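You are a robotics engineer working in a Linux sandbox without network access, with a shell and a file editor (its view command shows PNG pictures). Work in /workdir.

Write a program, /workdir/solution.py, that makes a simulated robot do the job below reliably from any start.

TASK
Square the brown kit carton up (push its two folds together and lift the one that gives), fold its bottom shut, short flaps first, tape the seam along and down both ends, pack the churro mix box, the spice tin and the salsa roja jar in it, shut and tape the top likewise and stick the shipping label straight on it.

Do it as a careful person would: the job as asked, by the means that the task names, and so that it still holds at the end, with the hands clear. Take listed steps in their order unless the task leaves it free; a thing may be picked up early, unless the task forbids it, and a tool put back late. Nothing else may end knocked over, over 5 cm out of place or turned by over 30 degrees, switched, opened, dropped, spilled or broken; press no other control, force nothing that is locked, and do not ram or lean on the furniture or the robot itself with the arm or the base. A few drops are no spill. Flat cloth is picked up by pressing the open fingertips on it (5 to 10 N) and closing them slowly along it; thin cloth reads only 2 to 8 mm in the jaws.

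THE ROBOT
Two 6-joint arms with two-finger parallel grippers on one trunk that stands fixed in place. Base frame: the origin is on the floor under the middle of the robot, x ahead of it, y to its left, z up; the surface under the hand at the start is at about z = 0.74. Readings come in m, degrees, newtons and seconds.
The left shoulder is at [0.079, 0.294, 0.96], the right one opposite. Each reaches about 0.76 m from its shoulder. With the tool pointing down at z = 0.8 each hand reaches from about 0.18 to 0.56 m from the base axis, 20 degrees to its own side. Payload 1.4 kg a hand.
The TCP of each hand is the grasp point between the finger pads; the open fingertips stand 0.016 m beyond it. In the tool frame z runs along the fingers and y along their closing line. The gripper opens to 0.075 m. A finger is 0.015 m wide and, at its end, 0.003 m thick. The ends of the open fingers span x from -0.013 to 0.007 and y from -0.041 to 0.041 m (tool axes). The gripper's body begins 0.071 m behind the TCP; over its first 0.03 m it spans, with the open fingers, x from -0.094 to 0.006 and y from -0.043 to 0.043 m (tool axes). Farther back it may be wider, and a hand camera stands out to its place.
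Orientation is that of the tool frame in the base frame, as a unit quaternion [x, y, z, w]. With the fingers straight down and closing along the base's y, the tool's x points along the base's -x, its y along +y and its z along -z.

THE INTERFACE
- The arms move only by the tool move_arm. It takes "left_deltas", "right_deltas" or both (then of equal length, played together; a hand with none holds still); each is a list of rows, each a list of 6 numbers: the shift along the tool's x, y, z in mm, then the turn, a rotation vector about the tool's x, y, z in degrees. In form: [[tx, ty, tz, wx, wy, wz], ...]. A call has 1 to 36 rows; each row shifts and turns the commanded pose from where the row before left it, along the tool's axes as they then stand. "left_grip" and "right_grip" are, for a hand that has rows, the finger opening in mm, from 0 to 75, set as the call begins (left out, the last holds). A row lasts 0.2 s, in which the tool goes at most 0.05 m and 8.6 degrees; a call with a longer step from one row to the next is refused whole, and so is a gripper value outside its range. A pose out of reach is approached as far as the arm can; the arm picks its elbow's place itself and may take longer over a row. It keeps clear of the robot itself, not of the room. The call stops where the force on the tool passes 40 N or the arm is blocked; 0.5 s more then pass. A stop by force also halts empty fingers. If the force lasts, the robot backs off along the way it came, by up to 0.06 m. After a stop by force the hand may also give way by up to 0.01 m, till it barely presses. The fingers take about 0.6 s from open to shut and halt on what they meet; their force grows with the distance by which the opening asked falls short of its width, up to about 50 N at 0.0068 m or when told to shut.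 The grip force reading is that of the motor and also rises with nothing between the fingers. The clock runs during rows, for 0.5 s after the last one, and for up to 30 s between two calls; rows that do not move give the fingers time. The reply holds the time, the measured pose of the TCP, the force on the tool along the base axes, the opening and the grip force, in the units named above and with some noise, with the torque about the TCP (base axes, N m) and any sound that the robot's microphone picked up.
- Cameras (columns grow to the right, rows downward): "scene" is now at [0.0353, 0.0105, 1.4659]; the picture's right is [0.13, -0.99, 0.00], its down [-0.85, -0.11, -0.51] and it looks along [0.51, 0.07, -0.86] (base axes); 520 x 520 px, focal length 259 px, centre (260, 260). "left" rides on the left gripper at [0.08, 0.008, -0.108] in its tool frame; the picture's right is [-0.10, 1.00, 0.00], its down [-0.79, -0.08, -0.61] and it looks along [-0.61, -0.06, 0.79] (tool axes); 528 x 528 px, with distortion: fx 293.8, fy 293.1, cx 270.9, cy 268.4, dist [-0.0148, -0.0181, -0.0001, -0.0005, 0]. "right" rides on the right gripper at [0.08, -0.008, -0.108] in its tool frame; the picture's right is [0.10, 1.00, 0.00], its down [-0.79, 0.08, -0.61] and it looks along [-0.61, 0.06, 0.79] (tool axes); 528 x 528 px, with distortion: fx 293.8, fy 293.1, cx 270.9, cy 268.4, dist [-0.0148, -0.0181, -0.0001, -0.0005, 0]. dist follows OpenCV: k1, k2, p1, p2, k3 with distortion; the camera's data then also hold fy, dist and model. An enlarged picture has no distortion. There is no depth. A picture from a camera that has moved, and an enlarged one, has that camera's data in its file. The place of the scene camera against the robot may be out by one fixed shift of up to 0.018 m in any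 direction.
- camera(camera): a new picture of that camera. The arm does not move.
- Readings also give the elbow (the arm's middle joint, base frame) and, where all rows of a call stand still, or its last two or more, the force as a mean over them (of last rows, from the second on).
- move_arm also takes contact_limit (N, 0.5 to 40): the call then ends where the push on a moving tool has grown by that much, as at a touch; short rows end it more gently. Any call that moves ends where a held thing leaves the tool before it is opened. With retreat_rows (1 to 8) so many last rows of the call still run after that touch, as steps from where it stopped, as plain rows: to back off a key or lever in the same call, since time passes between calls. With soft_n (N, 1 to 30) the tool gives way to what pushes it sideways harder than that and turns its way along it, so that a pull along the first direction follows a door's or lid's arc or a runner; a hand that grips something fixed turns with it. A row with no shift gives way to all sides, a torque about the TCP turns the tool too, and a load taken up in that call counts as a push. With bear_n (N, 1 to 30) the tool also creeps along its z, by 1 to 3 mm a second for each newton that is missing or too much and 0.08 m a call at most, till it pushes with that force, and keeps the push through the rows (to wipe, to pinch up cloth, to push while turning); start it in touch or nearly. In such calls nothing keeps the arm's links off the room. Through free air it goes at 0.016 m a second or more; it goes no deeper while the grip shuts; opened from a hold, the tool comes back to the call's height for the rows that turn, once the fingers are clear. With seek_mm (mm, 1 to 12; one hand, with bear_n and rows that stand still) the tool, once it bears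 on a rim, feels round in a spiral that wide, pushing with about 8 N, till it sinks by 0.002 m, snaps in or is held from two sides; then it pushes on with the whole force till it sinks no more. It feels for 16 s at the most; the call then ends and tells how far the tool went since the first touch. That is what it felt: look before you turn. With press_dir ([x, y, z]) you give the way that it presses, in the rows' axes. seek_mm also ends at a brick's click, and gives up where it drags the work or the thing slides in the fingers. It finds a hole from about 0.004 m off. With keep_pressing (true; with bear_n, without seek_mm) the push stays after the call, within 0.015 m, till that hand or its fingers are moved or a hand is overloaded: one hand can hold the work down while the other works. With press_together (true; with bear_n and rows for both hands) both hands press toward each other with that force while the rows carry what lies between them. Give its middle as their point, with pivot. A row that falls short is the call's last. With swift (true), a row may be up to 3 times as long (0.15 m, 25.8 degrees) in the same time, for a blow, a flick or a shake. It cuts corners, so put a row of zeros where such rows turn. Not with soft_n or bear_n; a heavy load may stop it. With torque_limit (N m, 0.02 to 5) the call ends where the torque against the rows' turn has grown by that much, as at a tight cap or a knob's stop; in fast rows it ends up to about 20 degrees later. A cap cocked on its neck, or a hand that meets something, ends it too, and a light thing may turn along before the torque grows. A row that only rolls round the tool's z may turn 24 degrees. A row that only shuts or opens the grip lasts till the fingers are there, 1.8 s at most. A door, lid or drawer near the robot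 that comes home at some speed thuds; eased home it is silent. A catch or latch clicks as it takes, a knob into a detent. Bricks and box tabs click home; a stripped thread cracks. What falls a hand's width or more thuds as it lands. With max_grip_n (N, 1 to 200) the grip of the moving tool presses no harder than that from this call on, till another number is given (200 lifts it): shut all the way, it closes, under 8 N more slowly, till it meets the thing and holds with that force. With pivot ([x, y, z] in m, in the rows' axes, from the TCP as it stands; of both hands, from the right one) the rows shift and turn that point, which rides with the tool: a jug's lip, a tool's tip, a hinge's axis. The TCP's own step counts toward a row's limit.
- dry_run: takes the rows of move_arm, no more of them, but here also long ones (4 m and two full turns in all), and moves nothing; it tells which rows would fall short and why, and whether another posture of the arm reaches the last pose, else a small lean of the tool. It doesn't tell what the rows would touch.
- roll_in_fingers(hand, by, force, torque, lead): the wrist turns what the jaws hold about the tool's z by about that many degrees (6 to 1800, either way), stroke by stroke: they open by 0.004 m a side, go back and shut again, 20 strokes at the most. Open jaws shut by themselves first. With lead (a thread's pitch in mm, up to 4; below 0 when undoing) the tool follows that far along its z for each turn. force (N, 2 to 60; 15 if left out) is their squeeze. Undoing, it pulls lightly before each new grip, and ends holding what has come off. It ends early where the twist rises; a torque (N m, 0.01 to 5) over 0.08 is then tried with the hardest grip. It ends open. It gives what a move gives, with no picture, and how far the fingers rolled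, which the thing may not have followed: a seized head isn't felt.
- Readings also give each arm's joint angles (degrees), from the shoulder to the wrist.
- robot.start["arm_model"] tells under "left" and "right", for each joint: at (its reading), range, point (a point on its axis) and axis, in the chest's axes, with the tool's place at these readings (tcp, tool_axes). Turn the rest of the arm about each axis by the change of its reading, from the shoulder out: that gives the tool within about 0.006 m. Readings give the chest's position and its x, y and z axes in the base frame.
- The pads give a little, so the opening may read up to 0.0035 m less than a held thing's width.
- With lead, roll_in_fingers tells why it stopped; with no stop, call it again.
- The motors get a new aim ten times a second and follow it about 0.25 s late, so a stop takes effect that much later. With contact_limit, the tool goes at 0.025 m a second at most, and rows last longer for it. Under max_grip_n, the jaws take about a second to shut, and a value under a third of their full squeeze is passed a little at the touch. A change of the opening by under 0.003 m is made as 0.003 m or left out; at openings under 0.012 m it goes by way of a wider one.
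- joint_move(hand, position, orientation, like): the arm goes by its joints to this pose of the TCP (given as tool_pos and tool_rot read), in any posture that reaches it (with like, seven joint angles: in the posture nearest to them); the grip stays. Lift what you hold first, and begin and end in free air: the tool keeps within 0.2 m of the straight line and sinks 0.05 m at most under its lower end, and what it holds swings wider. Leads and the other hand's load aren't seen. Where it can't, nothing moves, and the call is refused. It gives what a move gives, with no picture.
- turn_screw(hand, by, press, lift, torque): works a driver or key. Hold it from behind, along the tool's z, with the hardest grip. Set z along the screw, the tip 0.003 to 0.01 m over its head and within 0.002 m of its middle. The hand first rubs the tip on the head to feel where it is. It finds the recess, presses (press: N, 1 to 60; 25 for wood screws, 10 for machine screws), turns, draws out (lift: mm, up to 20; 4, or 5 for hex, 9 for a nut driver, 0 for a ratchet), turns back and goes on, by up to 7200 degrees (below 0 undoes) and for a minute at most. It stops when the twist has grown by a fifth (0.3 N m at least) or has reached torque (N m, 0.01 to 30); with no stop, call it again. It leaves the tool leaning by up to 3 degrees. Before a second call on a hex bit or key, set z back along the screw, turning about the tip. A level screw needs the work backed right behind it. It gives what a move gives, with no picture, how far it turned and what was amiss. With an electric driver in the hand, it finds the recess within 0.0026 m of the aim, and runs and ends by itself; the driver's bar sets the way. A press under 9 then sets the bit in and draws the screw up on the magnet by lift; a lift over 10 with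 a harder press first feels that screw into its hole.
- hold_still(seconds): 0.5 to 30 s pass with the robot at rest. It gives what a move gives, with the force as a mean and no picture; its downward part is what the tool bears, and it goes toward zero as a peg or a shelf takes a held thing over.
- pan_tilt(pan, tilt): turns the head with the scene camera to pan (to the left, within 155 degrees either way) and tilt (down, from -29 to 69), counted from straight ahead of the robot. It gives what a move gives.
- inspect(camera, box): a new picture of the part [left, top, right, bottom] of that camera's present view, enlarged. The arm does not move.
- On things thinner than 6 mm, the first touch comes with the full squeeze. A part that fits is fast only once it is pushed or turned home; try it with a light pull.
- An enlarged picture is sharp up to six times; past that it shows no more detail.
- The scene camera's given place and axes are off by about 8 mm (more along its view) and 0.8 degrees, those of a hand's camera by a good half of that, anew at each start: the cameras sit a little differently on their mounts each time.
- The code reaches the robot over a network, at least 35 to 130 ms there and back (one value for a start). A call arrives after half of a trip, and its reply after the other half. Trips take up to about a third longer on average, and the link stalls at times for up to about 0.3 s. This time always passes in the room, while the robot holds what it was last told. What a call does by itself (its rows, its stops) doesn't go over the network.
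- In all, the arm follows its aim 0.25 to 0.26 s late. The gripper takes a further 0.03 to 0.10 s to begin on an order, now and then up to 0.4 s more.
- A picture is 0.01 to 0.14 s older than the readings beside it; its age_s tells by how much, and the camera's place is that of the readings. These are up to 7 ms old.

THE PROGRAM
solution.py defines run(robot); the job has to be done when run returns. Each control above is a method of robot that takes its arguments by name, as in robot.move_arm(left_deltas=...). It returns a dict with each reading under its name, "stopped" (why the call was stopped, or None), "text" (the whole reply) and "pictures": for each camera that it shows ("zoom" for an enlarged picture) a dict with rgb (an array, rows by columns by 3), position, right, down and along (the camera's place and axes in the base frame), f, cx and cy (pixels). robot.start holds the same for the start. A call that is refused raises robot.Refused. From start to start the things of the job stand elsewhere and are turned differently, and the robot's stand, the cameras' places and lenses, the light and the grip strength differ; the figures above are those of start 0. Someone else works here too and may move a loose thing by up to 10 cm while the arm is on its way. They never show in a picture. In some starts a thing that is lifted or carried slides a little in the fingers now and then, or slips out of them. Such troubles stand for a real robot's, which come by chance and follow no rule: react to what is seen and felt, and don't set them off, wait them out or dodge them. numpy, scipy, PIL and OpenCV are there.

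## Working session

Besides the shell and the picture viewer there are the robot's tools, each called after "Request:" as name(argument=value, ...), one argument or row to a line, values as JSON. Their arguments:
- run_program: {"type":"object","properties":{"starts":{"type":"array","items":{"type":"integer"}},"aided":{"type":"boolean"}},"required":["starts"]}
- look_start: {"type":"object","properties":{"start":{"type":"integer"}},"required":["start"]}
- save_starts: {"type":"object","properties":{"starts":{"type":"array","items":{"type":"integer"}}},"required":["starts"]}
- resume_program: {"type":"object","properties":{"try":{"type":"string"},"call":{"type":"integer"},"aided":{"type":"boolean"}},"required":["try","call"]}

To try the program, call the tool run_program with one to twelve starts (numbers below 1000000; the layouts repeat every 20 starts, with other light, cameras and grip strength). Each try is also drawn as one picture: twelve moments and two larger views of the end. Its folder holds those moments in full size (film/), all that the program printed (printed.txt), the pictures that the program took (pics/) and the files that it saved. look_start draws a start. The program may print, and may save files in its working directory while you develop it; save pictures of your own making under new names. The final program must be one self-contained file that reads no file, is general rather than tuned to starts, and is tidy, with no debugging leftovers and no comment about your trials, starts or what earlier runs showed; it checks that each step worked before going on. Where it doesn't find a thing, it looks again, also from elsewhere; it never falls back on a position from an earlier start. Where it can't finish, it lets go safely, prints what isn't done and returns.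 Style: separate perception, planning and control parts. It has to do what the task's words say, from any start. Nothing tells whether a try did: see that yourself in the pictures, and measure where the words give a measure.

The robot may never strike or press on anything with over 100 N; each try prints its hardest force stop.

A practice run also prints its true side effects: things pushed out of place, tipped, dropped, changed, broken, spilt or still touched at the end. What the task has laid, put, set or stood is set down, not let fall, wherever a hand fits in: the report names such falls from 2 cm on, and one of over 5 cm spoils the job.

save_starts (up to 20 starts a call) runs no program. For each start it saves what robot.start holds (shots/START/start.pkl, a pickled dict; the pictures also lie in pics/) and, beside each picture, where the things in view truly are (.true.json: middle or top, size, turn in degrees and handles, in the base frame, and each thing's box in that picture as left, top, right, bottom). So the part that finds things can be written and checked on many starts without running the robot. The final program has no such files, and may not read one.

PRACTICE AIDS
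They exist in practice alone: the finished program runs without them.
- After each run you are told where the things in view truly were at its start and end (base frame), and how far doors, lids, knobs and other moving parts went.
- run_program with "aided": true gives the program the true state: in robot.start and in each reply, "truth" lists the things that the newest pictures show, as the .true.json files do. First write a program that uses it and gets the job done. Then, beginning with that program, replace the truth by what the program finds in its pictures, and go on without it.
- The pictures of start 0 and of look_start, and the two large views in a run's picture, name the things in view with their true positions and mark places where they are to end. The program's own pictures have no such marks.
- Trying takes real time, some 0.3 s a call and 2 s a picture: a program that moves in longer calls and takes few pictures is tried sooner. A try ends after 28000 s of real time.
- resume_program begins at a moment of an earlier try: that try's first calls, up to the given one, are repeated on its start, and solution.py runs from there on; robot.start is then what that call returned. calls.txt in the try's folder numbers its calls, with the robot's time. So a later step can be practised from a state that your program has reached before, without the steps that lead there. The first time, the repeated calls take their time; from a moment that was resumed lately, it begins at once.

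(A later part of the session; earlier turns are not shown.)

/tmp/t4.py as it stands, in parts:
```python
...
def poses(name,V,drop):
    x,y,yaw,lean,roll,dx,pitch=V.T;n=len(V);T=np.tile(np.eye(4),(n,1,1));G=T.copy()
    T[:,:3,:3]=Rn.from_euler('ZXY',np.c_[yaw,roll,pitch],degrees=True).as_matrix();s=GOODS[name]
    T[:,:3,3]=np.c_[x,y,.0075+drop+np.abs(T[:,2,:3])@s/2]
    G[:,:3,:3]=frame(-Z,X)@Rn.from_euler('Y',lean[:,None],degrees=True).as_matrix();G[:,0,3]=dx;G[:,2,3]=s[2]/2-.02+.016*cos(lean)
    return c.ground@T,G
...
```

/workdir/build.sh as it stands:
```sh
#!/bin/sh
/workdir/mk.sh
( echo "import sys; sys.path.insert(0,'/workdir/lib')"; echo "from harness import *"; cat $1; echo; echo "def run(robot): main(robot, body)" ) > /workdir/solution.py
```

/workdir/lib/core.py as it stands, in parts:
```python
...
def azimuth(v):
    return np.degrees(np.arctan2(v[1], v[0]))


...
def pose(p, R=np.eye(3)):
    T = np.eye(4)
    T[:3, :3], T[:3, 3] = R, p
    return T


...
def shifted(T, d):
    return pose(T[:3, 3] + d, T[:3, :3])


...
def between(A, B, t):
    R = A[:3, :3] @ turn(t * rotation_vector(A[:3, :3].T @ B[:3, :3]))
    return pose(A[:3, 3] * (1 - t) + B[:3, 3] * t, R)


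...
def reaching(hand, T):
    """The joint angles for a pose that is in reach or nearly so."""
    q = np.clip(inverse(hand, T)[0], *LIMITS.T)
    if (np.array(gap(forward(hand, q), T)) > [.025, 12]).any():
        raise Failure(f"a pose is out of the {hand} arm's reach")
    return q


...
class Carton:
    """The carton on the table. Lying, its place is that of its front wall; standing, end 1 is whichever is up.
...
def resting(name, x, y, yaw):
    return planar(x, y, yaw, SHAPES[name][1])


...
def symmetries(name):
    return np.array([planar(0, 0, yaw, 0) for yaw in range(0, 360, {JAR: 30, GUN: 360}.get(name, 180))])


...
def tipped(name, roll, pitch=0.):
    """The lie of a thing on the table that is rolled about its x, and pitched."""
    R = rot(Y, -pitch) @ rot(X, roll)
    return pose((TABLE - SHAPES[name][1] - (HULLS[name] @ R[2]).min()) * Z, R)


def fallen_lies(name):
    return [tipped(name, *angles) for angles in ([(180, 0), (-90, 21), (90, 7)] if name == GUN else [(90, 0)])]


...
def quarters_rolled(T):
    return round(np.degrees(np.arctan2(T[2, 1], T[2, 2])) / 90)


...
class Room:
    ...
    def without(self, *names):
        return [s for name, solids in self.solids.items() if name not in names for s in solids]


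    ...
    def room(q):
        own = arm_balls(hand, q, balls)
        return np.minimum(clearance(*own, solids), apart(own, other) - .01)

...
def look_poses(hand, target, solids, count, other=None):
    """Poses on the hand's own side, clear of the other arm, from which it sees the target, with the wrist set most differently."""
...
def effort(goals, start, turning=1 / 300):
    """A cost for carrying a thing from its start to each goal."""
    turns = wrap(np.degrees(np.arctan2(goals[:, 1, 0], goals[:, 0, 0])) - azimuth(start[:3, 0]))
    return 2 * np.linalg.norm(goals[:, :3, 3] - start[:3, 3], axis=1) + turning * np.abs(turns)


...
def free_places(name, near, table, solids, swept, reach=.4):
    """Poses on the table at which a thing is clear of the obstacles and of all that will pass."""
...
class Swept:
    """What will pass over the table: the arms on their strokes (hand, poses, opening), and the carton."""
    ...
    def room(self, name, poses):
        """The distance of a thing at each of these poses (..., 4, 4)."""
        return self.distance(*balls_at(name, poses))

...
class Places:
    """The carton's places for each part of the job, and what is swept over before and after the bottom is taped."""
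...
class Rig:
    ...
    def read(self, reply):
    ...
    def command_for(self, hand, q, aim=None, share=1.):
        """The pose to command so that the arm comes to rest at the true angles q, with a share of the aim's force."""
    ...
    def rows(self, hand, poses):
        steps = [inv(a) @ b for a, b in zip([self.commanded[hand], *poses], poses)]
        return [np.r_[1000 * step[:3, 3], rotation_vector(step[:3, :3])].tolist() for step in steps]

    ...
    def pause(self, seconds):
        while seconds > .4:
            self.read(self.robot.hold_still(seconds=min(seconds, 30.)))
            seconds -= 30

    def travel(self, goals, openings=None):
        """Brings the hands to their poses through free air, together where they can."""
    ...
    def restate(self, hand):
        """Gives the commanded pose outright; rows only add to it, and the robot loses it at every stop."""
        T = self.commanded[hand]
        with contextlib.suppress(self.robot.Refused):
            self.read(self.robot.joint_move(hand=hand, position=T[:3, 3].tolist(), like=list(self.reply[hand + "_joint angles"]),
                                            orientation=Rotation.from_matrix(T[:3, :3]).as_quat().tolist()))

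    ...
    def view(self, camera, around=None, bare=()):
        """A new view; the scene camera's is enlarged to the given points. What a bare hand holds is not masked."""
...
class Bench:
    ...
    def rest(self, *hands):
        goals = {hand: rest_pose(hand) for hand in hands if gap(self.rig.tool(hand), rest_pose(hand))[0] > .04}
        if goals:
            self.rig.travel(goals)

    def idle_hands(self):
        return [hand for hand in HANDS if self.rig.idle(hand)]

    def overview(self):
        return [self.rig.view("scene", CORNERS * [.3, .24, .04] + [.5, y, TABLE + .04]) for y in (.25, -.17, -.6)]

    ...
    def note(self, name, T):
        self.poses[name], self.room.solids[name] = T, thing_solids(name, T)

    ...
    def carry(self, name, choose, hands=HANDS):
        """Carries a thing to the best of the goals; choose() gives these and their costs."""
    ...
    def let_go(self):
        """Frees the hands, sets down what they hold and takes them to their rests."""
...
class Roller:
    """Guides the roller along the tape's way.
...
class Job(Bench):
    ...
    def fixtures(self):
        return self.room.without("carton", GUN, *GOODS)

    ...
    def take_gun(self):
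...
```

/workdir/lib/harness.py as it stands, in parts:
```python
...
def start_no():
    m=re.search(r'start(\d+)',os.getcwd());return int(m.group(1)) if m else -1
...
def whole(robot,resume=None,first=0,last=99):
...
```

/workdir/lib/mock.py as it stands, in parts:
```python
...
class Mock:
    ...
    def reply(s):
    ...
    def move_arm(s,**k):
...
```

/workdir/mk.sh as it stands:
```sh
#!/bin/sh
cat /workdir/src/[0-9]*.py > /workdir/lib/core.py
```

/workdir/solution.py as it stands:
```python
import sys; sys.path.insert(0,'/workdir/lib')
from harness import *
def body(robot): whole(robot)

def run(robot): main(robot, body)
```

```bash
cd /workdir && cat > dev/exp60.py <<'E'
def truth_pose(name,lie_hint=None):
    t=SPY.truth[TN[name]]
    if name!=GUN:
        lie=FLAT_LIE if t['tilt']<30 or t['tilt']>150 else fallen_lies(name)[0]
        return resting(name,*t['centre'][:2],t['yaw'])@lie
    h,c=np.array(t['handles'][0]),np.array(t['centre']);best=None
    for lie in [FLAT_LIE]+fallen_lies(GUN):
        d=lie[:3,:3]@[.094,.017,0];yaw=azimuth(c-h)-azimuth(d);T=resting(GUN,*h[:2],yaw)@lie
        e=abs(T[2,3]-h[2])+abs(d[2]-(c-h)[2])+abs(np.degrees(np.arccos(np.clip(T[2,2],-1,1)))-t['tilt'])/3000
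        if best is None or e<best[0]: best=e,T
    return best[1]
def by_truth():
    def find(b,name,where=None,views=()):
        b.rest(*b.idle_hands());b.overview();p=np.array(SPY.truth[TN[name]]['centre'])*[1,1,0]+[0,0,TABLE]
        hand=RIGHT if name==GUN else LEFT
        for P in look_poses(hand,p,b.room.without(),2,b.rig.body(OTHER[hand])):
            b.rig.travel({hand:P},{hand:OPEN});b.rig.view(hand)
        b.note(name,truth_pose(name));say('found',name,{k:v for k,v in SPY.truth[TN[name]].items() if k!='name'},quarters_rolled(b.poses[name]))
    def confirm(b,name,views,T):
        P=truth_pose(name);P=min(P@symmetries(name),key=lambda Q:gap(Q,T)[1]);ok=gap(P,T)[0]<.025 and gap(P,T)[1]<20
        if ok: b.note(name,P)
        return ok
    Bench.find,Bench.confirm=find,confirm
def tip(b,name,rolls,pitch=0):
    def choose():
        places=free_places(name,b.poses[name][:2,3],b.table,b.room.without(name,'table'),Swept(cartons=[b.carton]))
        return np.concatenate([places@pose(r*Z)@tipped(name,a,pitch) for a in rolls for r in(0,.015)]),np.concatenate([effort(places,b.poses[name])+.1*k for k in range(2*len(rolls))])
    b.fallen[name]=b.poses[name];b.carry(name,choose);say('tipped',name,rolls,tr(TN[name]))
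def tried(b,f,*a):
    try: f(*a)
    except Failure as e:
        say('gave up',e)
        try: b.let_go()
        except Failure: pass
def blocking(b):
    rig=b.rig;b.places=Places(b.carton,b.table,b.fixtures(),b.room.solids[GUN]);b.take_gun()
    c=Carton(b.places.taping,ON_FLAPS,short=90,long=90);r=Roller(rig,c);A=r.aim(*TAPE_WAY[1][0],.035);C=rig.command_for(RIGHT,reaching(RIGHT,A.T))
    try: rig.travel({RIGHT:A.T})
    except Failure as e: say('travel',e)
    def go(tag,poses,left=False,**k):
        call=dict(right_deltas=rig.rows(RIGHT,poses),**k)
        if left: call['left_deltas']=[[0]*6]*len(poses)
        t0=SPY.clock
        try: rep=rig.robot.move_arm(**call)
        except rig.robot.Refused as e: return say(tag,'refused',str(e)[:80])
        rig.read(rep);rig.commanded[RIGHT]=rig.read_poses[RIGHT] if rep['stopped'] else poses[-1]
        say(tag,len(poses),'%.1fs'%(SPY.clock-t0),(rep['stopped'] or 'ok')[:22],n0((rig.read_poses[RIGHT][:3,3]-C[:3,3])*1e3),n0(rep['right_contact_force']))
        return rep['stopped']
    def up(n=4): return [between(rig.commanded[RIGHT],C,(k+1)/n) for k in range(n)]
    for tag,k in (('plain',{}),('swift',dict(swift=True)),('contact',dict(contact_limit=40)),('soft',dict(soft_n=30)),('torque',dict(torque_limit=5)),('grip',dict(right_grip=0))):
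        go(tag+' up',up(),**k)
        go(tag+' up+still',up()+[C]*6,**k)
        go(tag+' slow',up()+[shifted(C,.002*j*Y) for j in range(12)]+[shifted(C,.002*j*Y) for j in range(12)][::-1],**k)
    go('both',up(),True)
    go('down fast',up()+[shifted(C,.04*Z),C])
    rig.commanded[RIGHT]=C;rig.restate(RIGHT);say('joint_move',rig.reply['stopped'],n0((rig.read_poses[RIGHT][:3,3]-C[:3,3])*1e3))
    rig.pause(1);say('still',rig.reply['stopped'],n0((rig.read_poses[RIGHT][:3,3]-C[:3,3])*1e3))
    go('one row',[shifted(C,-.02*Z)])
    for yaw in (15,30,45):
        D=pose(C[:3,3]-.01*Z,rot(Z,yaw)@C[:3,:3]);go(f'yaw{yaw}',[between(rig.commanded[RIGHT],D,(k+1)/6) for k in range(6)])
    print(rig.reply['text'][:0])
def body(robot):
    s=start_no();b=whole(robot,last=1)
    if s in(31,10): return blocking(b)
    by_truth()
    if s==2:
        tried(b,tip,b,GUN,(-62,-70),12);tried(b,b.lay_flat,GUN)
        tried(b,tip,b,GUN,(62,70),4);tried(b,b.lay_flat,GUN)
    if s==4:
        tried(b,tip,b,GUN,(-62,-70),12);tried(b,tip,b,GUN,(-150,-140));tried(b,b.lay_flat,GUN)
    if s==7:
        tried(b,tip,b,GUN,(62,70),4);tried(b,tip,b,GUN,(150,140));tried(b,b.lay_flat,GUN)
    if s==17:
        for name in GOODS: tried(b,tip,b,name,(68,-68,75,-75));tried(b,b.lay_flat,name)
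E
./build.sh dev/exp60.py
```

```text
(no output)
```

Request:
run_program(
  starts=[31,2,4,7,17],
  aided=true,
)

```text
start 31: the program ran to its end; ended at 81 s after 41 calls; force stops 0; side effects: tk gun is still touched; picture: runs/060_start31/film.png
truly, at the start (base frame, m): churro mix box middle [0.493, 0.223, 0.759], turned -29.0 degrees; brown kit carton inside top [0.474, -0.186, 0.818], turned -106.0 degrees; spice tin middle [0.515, 0.047, 0.756], turned -58.0 degrees; salsa roja jar middle [0.389, -0.048, 0.76], turned -86.0 degrees; shipping label middle [0.648, 0.03, 0.815], turned -74.0 degrees; brown kit carton front bottom flap middle [0.432, -0.174, 0.742], turned to 0.0 degrees (shut 90.0, open 0.0); brown kit carton back bottom flap middle [0.391, -0.318, 0.751], turned to 0.0 degrees (shut 90.0, open 0.0); brown kit carton left bottom flap middle [0.445, -0.141, 0.748], turned to 0.0 degrees (shut 90.0, open 0.0); brown kit carton back wall middle [0.477, -0.342, 0.751], turned to 178.0 degrees (shut 90.0, open 0.0); brown kit carton left wall middle [0.527, -0.164, 0.748], turned to 2.0 degrees (shut 90.0, open 0.0); brown kit carton front top flap middle [0.603, -0.221, 0.742], turned to 0.0 degrees (shut 90.0, open 0.0); brown kit carton back top flap middle [0.563, -0.366, 0.751], turned to 0.0 degrees (shut 90.0, open 0.0); brown kit carton left top flap middle [0.608, -0.186, 0.748], turned to 0.0 degrees (shut 90.0, open 0.0); label feeder middle [0.673, 0.038, 0.777], turned -74.0 degrees
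truly, at the end (base frame, m): brown kit carton middle [0.517, -0.198, 0.742], turned -106.0 degrees; churro mix box middle [0.493, 0.223, 0.759], turned -29.0 degrees; brown kit carton inside top [0.474, -0.186, 0.818], turned -106.0 degrees; spice tin middle [0.515, 0.047, 0.756], turned -58.0 degrees; salsa roja jar middle [0.389, -0.048, 0.76], turned -86.0 degrees; shipping label middle [0.648, 0.03, 0.815], turned -74.0 degrees; red tape gun middle [0.507, -0.322, 1.035], turned 23.0 degrees; brown kit carton back wall middle [0.477, -0.342, 0.751], turned to 178.0 degrees (shut 90.0, open 0.0); brown kit carton back bottom flap middle [0.391, -0.318, 0.751], turned to 0.0 degrees (shut 90.0, open 0.0); brown kit carton back top flap middle [0.563, -0.366, 0.751], turned to 0.0 degrees (shut 90.0, open 0.0); brown kit carton front bottom flap middle [0.432, -0.174, 0.742], turned to 0.0 degrees (shut 90.0, open 0.0); brown kit carton left wall middle [0.527, -0.164, 0.748], turned to 2.0 degrees (shut 90.0, open 0.0); brown kit carton left bottom flap middle [0.445, -0.141, 0.748], turned to 0.0 degrees (shut 90.0, open 0.0); brown kit carton front top flap middle [0.603, -0.221, 0.742], turned to 0.0 degrees (shut 90.0, open 0.0); brown kit carton left top flap middle [0.608, -0.186, 0.748], turned to 0.0 degrees (shut 90.0, open 0.0); folded teal t-shirt middle [0.526, 0.588, 0.791], turned -90.0 degrees
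truly, parts that move: brown kit carton front bottom flap turns from 90 (shut) to 0 (open) degrees: 0 at the start, 0 to 0 on the way, 0 at the end; brown kit carton back bottom flap turns from 90 (shut) to 0 (open) degrees: 0 at the start, 0 to 0 on the way, 0 at the end; brown kit carton left bottom flap turns from 90 (shut) to 0 (open) degrees: 0 at the start, 0 to 0 on the way, 0 at the end; brown kit carton back wall turns from 90 (shut) to 0 (open) degrees: 178 at the start, 178 to 178 on the way, 178 at the end; brown kit carton left wall turns from 90 (shut) to 0 (open) degrees: 2 at the start, 2 to 2 on the way, 2 at the end; brown kit carton front top flap turns from 90 (shut) to 0 (open) degrees: 0 at the start, 0 to 0 on the way, 0 at the end; brown kit carton back top flap turns from 90 (shut) to 0 (open) degrees: 0 at the start, 0 to 0 on the way, 0 at the end; brown kit carton left top flap turns from 90 (shut) to 0 (open) degrees: 0 at the start, 0 to 0 on the way, 0 at the end

start 2: the program ran to its end; ended at 39 s after 24 calls; force stops 0; side effects: none; picture: runs/060_start2/film.png
truly, at the start (base frame, m): brown kit carton middle [0.5, -0.18, 0.742], turned -90.0 degrees; churro mix box middle [0.492, 0.045, 0.759], turned -94.0 degrees; brown kit carton inside top [0.455, -0.18, 0.818], turned -90.0 degrees; spice tin middle [0.384, 0.017, 0.756], turned -20.0 degrees; salsa roja jar middle [0.474, 0.177, 0.76], turned 121.0 degrees; shipping label middle [0.615, 0.075, 0.815], turned -90.0 degrees; brown kit carton left bottom flap middle [0.415, -0.145, 0.748], turned to 0.0 degrees (shut 90.0, open 0.0); brown kit carton front bottom flap middle [0.411, -0.18, 0.742], turned to 0.0 degrees (shut 90.0, open 0.0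); brown kit carton left wall middle [0.5, -0.145, 0.748], turned to 2.0 degrees (shut 90.0, open 0.0); brown kit carton back bottom flap middle [0.411, -0.33, 0.751], turned to 0.0 degrees (shut 90.0, open 0.0); brown kit carton back wall middle [0.5, -0.33, 0.751], turned to 178.0 degrees (shut 90.0, open 0.0); brown kit carton left top flap middle [0.585, -0.145, 0.748], turned to 0.0 degrees (shut 90.0, open 0.0); brown kit carton front top flap middle [0.589, -0.18, 0.742], turned to 0.0 degrees (shut 90.0, open 0.0); folded teal t-shirt middle [0.526, 0.638, 0.791], turned -90.0 degrees; folded teal t-shirt middle [0.528, 0.645, 0.771], turned -89.0 degrees; folded teal t-shirt middle [0.516, 0.639, 0.75], turned -91.0 degrees
truly, at the end (base frame, m): brown kit carton middle [0.5, -0.18, 0.742], turned -90.0 degrees; churro mix box middle [0.492, 0.045, 0.759], turned -94.0 degrees; brown kit carton inside top [0.455, -0.18, 0.818], turned -90.0 degrees; spice tin middle [0.384, 0.017, 0.756], turned -20.0 degrees; salsa roja jar middle [0.474, 0.177, 0.76], turned 121.0 degrees; shipping label middle [0.615, 0.075, 0.815], turned -90.0 degrees; red tape gun middle [0.529, -0.591, 0.769], turned 10.0 degrees; brown kit carton right bottom flap middle [0.415, -0.365, 0.744], turned to -0.0 degrees (shut 90.0, open 0.0); brown kit carton right wall middle [0.5, -0.365, 0.744], turned to 2.0 degrees (shut 90.0, open 0.0); brown kit carton back bottom flap middle [0.411, -0.33, 0.751], turned to 0.0 degrees (shut 90.0, open 0.0); brown kit carton right top flap middle [0.585, -0.365, 0.744], turned to -0.0 degrees (shut 90.0, open 0.0); brown kit carton back wall middle [0.5, -0.33, 0.751], turned to 178.0 degrees (shut 90.0, open 0.0); brown kit carton back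 top flap middle [0.589, -0.33, 0.751], turned to 0.0 degrees (shut 90.0, open 0.0); folded teal t-shirt middle [0.526, 0.638, 0.791], turned -90.0 degrees; folded teal t-shirt middle [0.528, 0.645, 0.771], turned -89.0 degrees; folded teal t-shirt middle [0.516, 0.639, 0.75], turned -91.0 degrees
truly, parts that move: brown kit carton left bottom flap turns from 90 (shut) to 0 (open) degrees: 0 at the start, 0 to 0 on the way, 0 at the end; brown kit carton front bottom flap turns from 90 (shut) to 0 (open) degrees: 0 at the start, 0 to 0 on the way, 0 at the end; brown kit carton left wall turns from 90 (shut) to 0 (open) degrees: 2 at the start, 2 to 2 on the way, 2 at the end; brown kit carton back bottom flap turns from 90 (shut) to 0 (open) degrees: 0 at the start, 0 to 0 on the way, 0 at the end; brown kit carton back wall turns from 90 (shut) to 0 (open) degrees: 178 at the start, 178 to 178 on the way, 178 at the end; brown kit carton left top flap turns from 90 (shut) to 0 (open) degrees: 0 at the start, 0 to 0 on the way, 0 at the end; brown kit carton front top flap turns from 90 (shut) to 0 (open) degrees: 0 at the start, 0 to 0 on the way, 0 at the end; brown kit carton back top flap turns from 90 (shut) to 0 (open) degrees: 0 at the start, 0 to 0 on the way, 0 at the end

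start 4: the program ran to its end; ended at 39 s after 24 calls; force stops 0; side effects: none; picture: runs/060_start4/film.png
truly, at the start (base frame, m): brown kit carton middle [0.335, -0.075, 0.742], turned -74.0 degrees; churro mix box middle [0.459, 0.3, 0.759], turned 69.0 degrees; brown kit carton inside top [0.292, -0.087, 0.818], turned -74.0 degrees; spice tin middle [0.391, 0.173, 0.756], turned -23.0 degrees; salsa roja jar middle [0.324, 0.335, 0.76], turned -56.0 degrees; shipping label middle [0.581, 0.188, 0.815], turned -97.0 degrees; brown kit carton left bottom flap middle [0.244, -0.064, 0.748], turned to 0.0 degrees (shut 90.0, open 0.0); brown kit carton left wall middle [0.325, -0.041, 0.748], turned to 2.0 degrees (shut 90.0, open 0.0); brown kit carton front bottom flap middle [0.249, -0.099, 0.742], turned to 0.0 degrees (shut 90.0, open 0.0); brown kit carton left top flap middle [0.407, -0.018, 0.748], turned to 0.0 degrees (shut 90.0, open 0.0); brown kit carton front top flap middle [0.42, -0.051, 0.742], turned to 0.0 degrees (shut 90.0, open 0.0); brown kit carton back bottom flap middle [0.29, -0.244, 0.751], turned to 0.0 degrees (shut 90.0, open 0.0); brown kit carton back wall middle [0.376, -0.219, 0.751], turned to 178.0 degrees (shut 90.0, open 0.0); folded teal t-shirt middle [0.426, 0.788, 0.791], turned -90.0 degrees; brown kit carton back top flap middle [0.461, -0.195, 0.751], turned to 0.0 degrees (shut 90.0, open 0.0); folded teal t-shirt middle [0.428, 0.795, 0.771], turned -89.0 degrees
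truly, at the end (base frame, m): brown kit carton middle [0.335, -0.075, 0.742], turned -74.0 degrees; churro mix box middle [0.459, 0.3, 0.759], turned 69.0 degrees; brown kit carton inside top [0.292, -0.087, 0.818], turned -74.0 degrees; spice tin middle [0.391, 0.173, 0.756], turned -23.0 degrees; salsa roja jar middle [0.324, 0.335, 0.76], turned -56.0 degrees; shipping label middle [0.581, 0.188, 0.815], turned -97.0 degrees; red tape gun middle [0.45, -0.471, 0.769], turned 24.0 degrees; brown kit carton right bottom flap middle [0.304, -0.276, 0.744], turned to -0.0 degrees (shut 90.0, open 0.0); brown kit carton right wall middle [0.385, -0.253, 0.744], turned to 2.0 degrees (shut 90.0, open 0.0); brown kit carton back bottom flap middle [0.29, -0.244, 0.751], turned to 0.0 degrees (shut 90.0, open 0.0); brown kit carton back wall middle [0.376, -0.219, 0.751], turned to 178.0 degrees (shut 90.0, open 0.0); brown kit carton back top flap middle [0.461, -0.195, 0.751], turned to 0.0 degrees (shut 90.0, open 0.0); brown kit carton front bottom flap middle [0.249, -0.099, 0.742], turned to 0.0 degrees (shut 90.0, open 0.0)
truly, parts that move: brown kit carton left bottom flap turns from 90 (shut) to 0 (open) degrees: 0 at the start, 0 to 0 on the way, 0 at the end; brown kit carton left wall turns from 90 (shut) to 0 (open) degrees: 2 at the start, 2 to 2 on the way, 2 at the end; brown kit carton front bottom flap turns from 90 (shut) to 0 (open) degrees: 0 at the start, 0 to 0 on the way, 0 at the end; brown kit carton left top flap turns from 90 (shut) to 0 (open) degrees: 0 at the start, 0 to 0 on the way, 0 at the end; brown kit carton front top flap turns from 90 (shut) to 0 (open) degrees: 0 at the start, 0 to 0 on the way, 0 at the end; brown kit carton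 back bottom flap turns from 90 (shut) to 0 (open) degrees: 0 at the start, 0 to 0 on the way, 0 at the end; brown kit carton back wall turns from 90 (shut) to 0 (open) degrees: 178 at the start, 178 to 178 on the way, 178 at the end; brown kit carton back top flap turns from 90 (shut) to 0 (open) degrees: 0 at the start, 0 to 0 on the way, 0 at the end

start 7: the program ran to its end; ended at 38 s after 22 calls; force stops 0; side effects: none; picture: runs/060_start7/film.png
truly, at the start (base frame, m): brown kit carton middle [0.433, -0.083, 0.742], turned -72.0 degrees; churro mix box middle [0.374, 0.121, 0.759], turned -42.0 degrees; brown kit carton inside top [0.391, -0.097, 0.818], turned -72.0 degrees; spice tin middle [0.496, 0.271, 0.756], turned 59.0 degrees; salsa roja jar middle [0.507, 0.117, 0.76], turned -73.0 degrees; shipping label middle [0.626, 0.145, 0.815], turned -116.0 degrees; brown kit carton front bottom flap middle [0.349, -0.111, 0.742], turned to 0.0 degrees (shut 90.0, open 0.0); brown kit carton back bottom flap middle [0.395, -0.253, 0.751], turned to 0.0 degrees (shut 90.0, open 0.0); brown kit carton left bottom flap middle [0.342, -0.076, 0.748], turned to 0.0 degrees (shut 90.0, open 0.0); brown kit carton back wall middle [0.48, -0.226, 0.751], turned to 178.0 degrees (shut 90.0, open 0.0); brown kit carton left wall middle [0.423, -0.05, 0.748], turned to 2.0 degrees (shut 90.0, open 0.0); brown kit carton front top flap middle [0.518, -0.056, 0.742], turned to 0.0 degrees (shut 90.0, open 0.0); brown kit carton left top flap middle [0.503, -0.024, 0.748], turned to 0.0 degrees (shut 90.0, open 0.0); brown kit carton back top flap middle [0.564, -0.198, 0.751], turned to 0.0 degrees (shut 90.0, open 0.0); red tape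 gun middle [0.49, -0.447, 0.769], turned 20.0 degrees; label feeder middle [0.649, 0.134, 0.777], turned -116.0 degrees
truly, at the end (base frame, m): brown kit carton middle [0.433, -0.083, 0.742], turned -72.0 degrees; churro mix box middle [0.374, 0.121, 0.759], turned -42.0 degrees; brown kit carton inside top [0.391, -0.097, 0.818], turned -72.0 degrees; spice tin middle [0.496, 0.271, 0.756], turned 59.0 degrees; salsa roja jar middle [0.507, 0.117, 0.76], turned -73.0 degrees; shipping label middle [0.626, 0.145, 0.815], turned -116.0 degrees; red tape gun middle [0.49, -0.447, 0.769], turned 20.0 degrees; brown kit carton right bottom flap middle [0.41, -0.285, 0.744], turned to -0.0 degrees (shut 90.0, open 0.0); brown kit carton back bottom flap middle [0.395, -0.253, 0.751], turned to 0.0 degrees (shut 90.0, open 0.0); brown kit carton back wall middle [0.48, -0.226, 0.751], turned to 178.0 degrees (shut 90.0, open 0.0); brown kit carton back top flap middle [0.564, -0.198, 0.751], turned to 0.0 degrees (shut 90.0, open 0.0); brown kit carton front bottom flap middle [0.349, -0.111, 0.742], turned to 0.0 degrees (shut 90.0, open 0.0); folded teal t-shirt middle [0.476, 0.738, 0.791], turned -90.0 degrees; folded teal t-shirt middle [0.478, 0.745, 0.771], turned -89.0 degrees; brown kit carton left bottom flap middle [0.342, -0.076, 0.748], turned to 0.0 degrees (shut 90.0, open 0.0); folded teal t-shirt middle [0.466, 0.739, 0.75], turned -91.0 degrees
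truly, parts that move: brown kit carton front bottom flap turns from 90 (shut) to 0 (open) degrees: 0 at the start, 0 to 0 on the way, 0 at the end; brown kit carton back bottom flap turns from 90 (shut) to 0 (open) degrees: 0 at the start, 0 to 0 on the way, 0 at the end; brown kit carton left bottom flap turns from 90 (shut) to 0 (open) degrees: 0 at the start, 0 to 0 on the way, 0 at the end; brown kit carton back wall turns from 90 (shut) to 0 (open) degrees: 178 at the start, 178 to 178 on the way, 178 at the end; brown kit carton left wall turns from 90 (shut) to 0 (open) degrees: 2 at the start, 2 to 2 on the way, 2 at the end; brown kit carton front top flap turns from 90 (shut) to 0 (open) degrees: 0 at the start, 0 to 0 on the way, 0 at the end; brown kit carton left top flap turns from 90 (shut) to 0 (open) degrees: 0 at the start, 0 to 0 on the way, 0 at the end; brown kit carton back top flap turns from 90 (shut) to 0 (open) degrees: 0 at the start, 0 to 0 on the way, 0 at the end

start 17: the program ran to its end; ended at 38 s after 24 calls; force stops 0; side effects: none; picture: runs/060_start17/film.png
truly, at the start (base frame, m): brown kit carton middle [0.5, -0.03, 0.742], turned -90.0 degrees; churro mix box middle [0.505, 0.356, 0.759], turned 114.0 degrees; brown kit carton inside top [0.455, -0.03, 0.818], turned -90.0 degrees; spice tin middle [0.481, 0.23, 0.756], turned 21.0 degrees; salsa roja jar middle [0.365, 0.351, 0.76], turned 12.0 degrees; shipping label middle [0.615, 0.225, 0.815], turned -90.0 degrees; brown kit carton front bottom flap middle [0.411, -0.03, 0.742], turned to 0.0 degrees (shut 90.0, open 0.0); brown kit carton left bottom flap middle [0.415, 0.005, 0.748], turned to 0.0 degrees (shut 90.0, open 0.0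); brown kit carton back bottom flap middle [0.411, -0.18, 0.751], turned to 0.0 degrees (shut 90.0, open 0.0); brown kit carton right bottom flap middle [0.415, -0.215, 0.744], turned to -0.0 degrees (shut 90.0, open 0.0); brown kit carton left wall middle [0.5, 0.005, 0.748], turned to 2.0 degrees (shut 90.0, open 0.0); brown kit carton back wall middle [0.5, -0.18, 0.751], turned to 178.0 degrees (shut 90.0, open 0.0); label feeder middle [0.641, 0.225, 0.777], turned -90.0 degrees; brown kit carton left top flap middle [0.585, 0.005, 0.748], turned to 0.0 degrees (shut 90.0, open 0.0); brown kit carton front top flap middle [0.589, -0.03, 0.742], turned to 0.0 degrees (shut 90.0, open 0.0); brown kit carton back top flap middle [0.589, -0.18, 0.751], turned to 0.0 degrees (shut 90.0, open 0.0)
truly, at the end (base frame, m): churro mix box middle [0.505, 0.356, 0.759], turned 114.0 degrees; brown kit carton inside top [0.455, -0.03, 0.818], turned -90.0 degrees; spice tin middle [0.481, 0.23, 0.756], turned 21.0 degrees; salsa roja jar middle [0.365, 0.351, 0.76], turned 12.0 degrees; shipping label middle [0.615, 0.225, 0.815], turned -90.0 degrees; label feeder middle [0.641, 0.225, 0.777], turned -90.0 degrees; brown kit carton left wall middle [0.5, 0.005, 0.748], turned to 2.0 degrees (shut 90.0, open 0.0); brown kit carton left top flap middle [0.585, 0.005, 0.748], turned to 0.0 degrees (shut 90.0, open 0.0); brown kit carton left bottom flap middle [0.415, 0.005, 0.748], turned to 0.0 degrees (shut 90.0, open 0.0); brown kit carton front bottom flap middle [0.411, -0.03, 0.742], turned to 0.0 degrees (shut 90.0, open 0.0); red tape gun middle [0.529, -0.441, 0.769], turned 10.0 degrees; folded teal t-shirt middle [0.526, 0.788, 0.791], turned -90.0 degrees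; folded teal t-shirt middle [0.516, 0.789, 0.75], turned -91.0 degrees; folded teal t-shirt middle [0.528, 0.795, 0.771], turned -89.0 degrees
truly, parts that move: brown kit carton front bottom flap turns from 90 (shut) to 0 (open) degrees: 0 at the start, 0 to 0 on the way, 0 at the end; brown kit carton left bottom flap turns from 90 (shut) to 0 (open) degrees: 0 at the start, 0 to 0 on the way, 0 at the end; brown kit carton back bottom flap turns from 90 (shut) to 0 (open) degrees: 0 at the start, 0 to 0 on the way, 0 at the end; brown kit carton right bottom flap turns from 90 (shut) to 0 (open) degrees: -0 at the start, -0 to -0 on the way, -0 at the end; brown kit carton left wall turns from 90 (shut) to 0 (open) degrees: 2 at the start, 2 to 2 on the way, 2 at the end; brown kit carton back wall turns from 90 (shut) to 0 (open) degrees: 178 at the start, 178 to 178 on the way, 178 at the end; brown kit carton left top flap turns from 90 (shut) to 0 (open) degrees: 0 at the start, 0 to 0 on the way, 0 at the end; brown kit carton front top flap turns from 90 (shut) to 0 (open) degrees: 0 at the start, 0 to 0 on the way, 0 at the end
```

```bash
cd /workdir; cat runs/060_start31/log.txt | cut -c1-260 | tail -60; for s in 2 4 7 17; do echo == $s; tail -15 runs/060_start$s/log.txt | cut -c1-260; done
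```

```text
[21 20s]  confirm churr True [491 215 -30] [-2 -8 -1]
[21 20s]  confirm spice True [512 38 -59] [-3 -9 -1]
[21 20s]  confirm salsa True [383 -55 -98] [-6 -7 -0]
[21 20s]  confirm tape  True [444 -599 3] [-18 -5 0]
[21 20s]  confirm label True [641 20 -75] [-7 -10 -1]
[21 20s] DONE 0 finding the things
[24 57s]  confirm tape  True [446 -598 3] [-16 -4 -0]
[33 67s]  confirm tape  True [379 -677 30] [-16 -4 -1]
[35 71s]  confirm tape  True [369 -684 29] [-26 -11 -2]
  !stopped move_arm stopped in row 21 (right hand): the arm was blocked; the commanded pose is now the measured one
[39]  text: stops so far: 1
[39 81s] FAIL _run_module_as_main/_run_code/blocking/travel stopped in row 21 (right hand): the arm was blocked; the commanded pose is now the measured one
[41 81s] travel stopped in row 21 (right hand): the arm was blocked; the commanded pose is now the measured one
Traceback (most recent call last):
  File "/workdir/lib/harness.py", line 64, in main
    try: body(SPY)
         ~~~~^^^^^
  File "solution.py", line 66, in body
    if s in(31,10): return blocking(b)
                           ~~~~~~~~^^^
  File "solution.py", line 53, in blocking
    go(tag+' up',up(),**k)
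    ~~^^^^^^^^^^^^^^^^^^^^
  File "solution.py", line 45, in go
    t0=SPY.clock
       ^^^^^^^^^
AttributeError: 'NoneType' object has no attribute 'clock'
[41 81s] end
== 2
[21 19s] DONE 0 finding the things
Traceback (most recent call last):
  File "/workdir/lib/core.py", line 2423, in carry
    if self.take(hand, name, grasp):
       ~~~~~~~~~^^^^^^^^^^^^^^^^^^^
  File "/workdir/lib/core.py", line 2381, in take
    if not self.confirm(name, [rig.view(hand)], believed):
           ~~~~~~~~~~~~^^^^^^^^^^^^^^^^^^^^^^^^^^^^^^^^^^
  File "solution.py", line 22, in confirm
    P=truth_pose(name);P=min(P@symmetries(name),key=lambda Q:gap(Q,T)[1]);ok=gap(P,T)[0]<.025 and gap(P,T)[1]<20
  File "solution.py", line 4, in truth_pose
    t=SPY.truth[TN[name]]
      ^^^^^^^^^
AttributeError: 'NoneType' object has no attribute 'truth'
[24 39s] end
== 4
[21 22s] DONE 0 finding the things
Traceback (most recent call last):
  File "/workdir/lib/core.py", line 2423, in carry
    if self.take(hand, name, grasp):
       ~~~~~~~~~^^^^^^^^^^^^^^^^^^^
  File "/workdir/lib/core.py", line 2381, in take
    if not self.confirm(name, [rig.view(hand)], believed):
           ~~~~~~~~~~~~^^^^^^^^^^^^^^^^^^^^^^^^^^^^^^^^^^
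  File "solution.py", line 22, in confirm
    P=truth_pose(name);P=min(P@symmetries(name),key=lambda Q:gap(Q,T)[1]);ok=gap(P,T)[0]<.025 and gap(P,T)[1]<20
  File "solution.py", line 4, in truth_pose
    t=SPY.truth[TN[name]]
      ^^^^^^^^^
AttributeError: 'NoneType' object has no attribute 'truth'
[24 38s] end
== 7
[19 20s] DONE 0 finding the things
Traceback (most recent call last):
  File "/workdir/lib/core.py", line 2423, in carry
    if self.take(hand, name, grasp):
       ~~~~~~~~~^^^^^^^^^^^^^^^^^^^
  File "/workdir/lib/core.py", line 2381, in take
    if not self.confirm(name, [rig.view(hand)], believed):
           ~~~~~~~~~~~~^^^^^^^^^^^^^^^^^^^^^^^^^^^^^^^^^^
  File "solution.py", line 22, in confirm
    P=truth_pose(name);P=min(P@symmetries(name),key=lambda Q:gap(Q,T)[1]);ok=gap(P,T)[0]<.025 and gap(P,T)[1]<20
  File "solution.py", line 4, in truth_pose
    t=SPY.truth[TN[name]]
      ^^^^^^^^^
AttributeError: 'NoneType' object has no attribute 'truth'
[22 38s] end
== 17
[21 21s] DONE 0 finding the things
Traceback (most recent call last):
  File "/workdir/lib/core.py", line 2423, in carry
    if self.take(hand, name, grasp):
       ~~~~~~~~~^^^^^^^^^^^^^^^^^^^
  File "/workdir/lib/core.py", line 2381, in take
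    if not self.confirm(name, [rig.view(hand)], believed):
           ~~~~~~~~~~~~^^^^^^^^^^^^^^^^^^^^^^^^^^^^^^^^^^
  File "solution.py", line 22, in confirm
    P=truth_pose(name);P=min(P@symmetries(name),key=lambda Q:gap(Q,T)[1]);ok=gap(P,T)[0]<.025 and gap(P,T)[1]<20
  File "solution.py", line 4, in truth_pose
    t=SPY.truth[TN[name]]
      ^^^^^^^^^
AttributeError: 'NoneType' object has no attribute 'truth'
[24 38s] end
```

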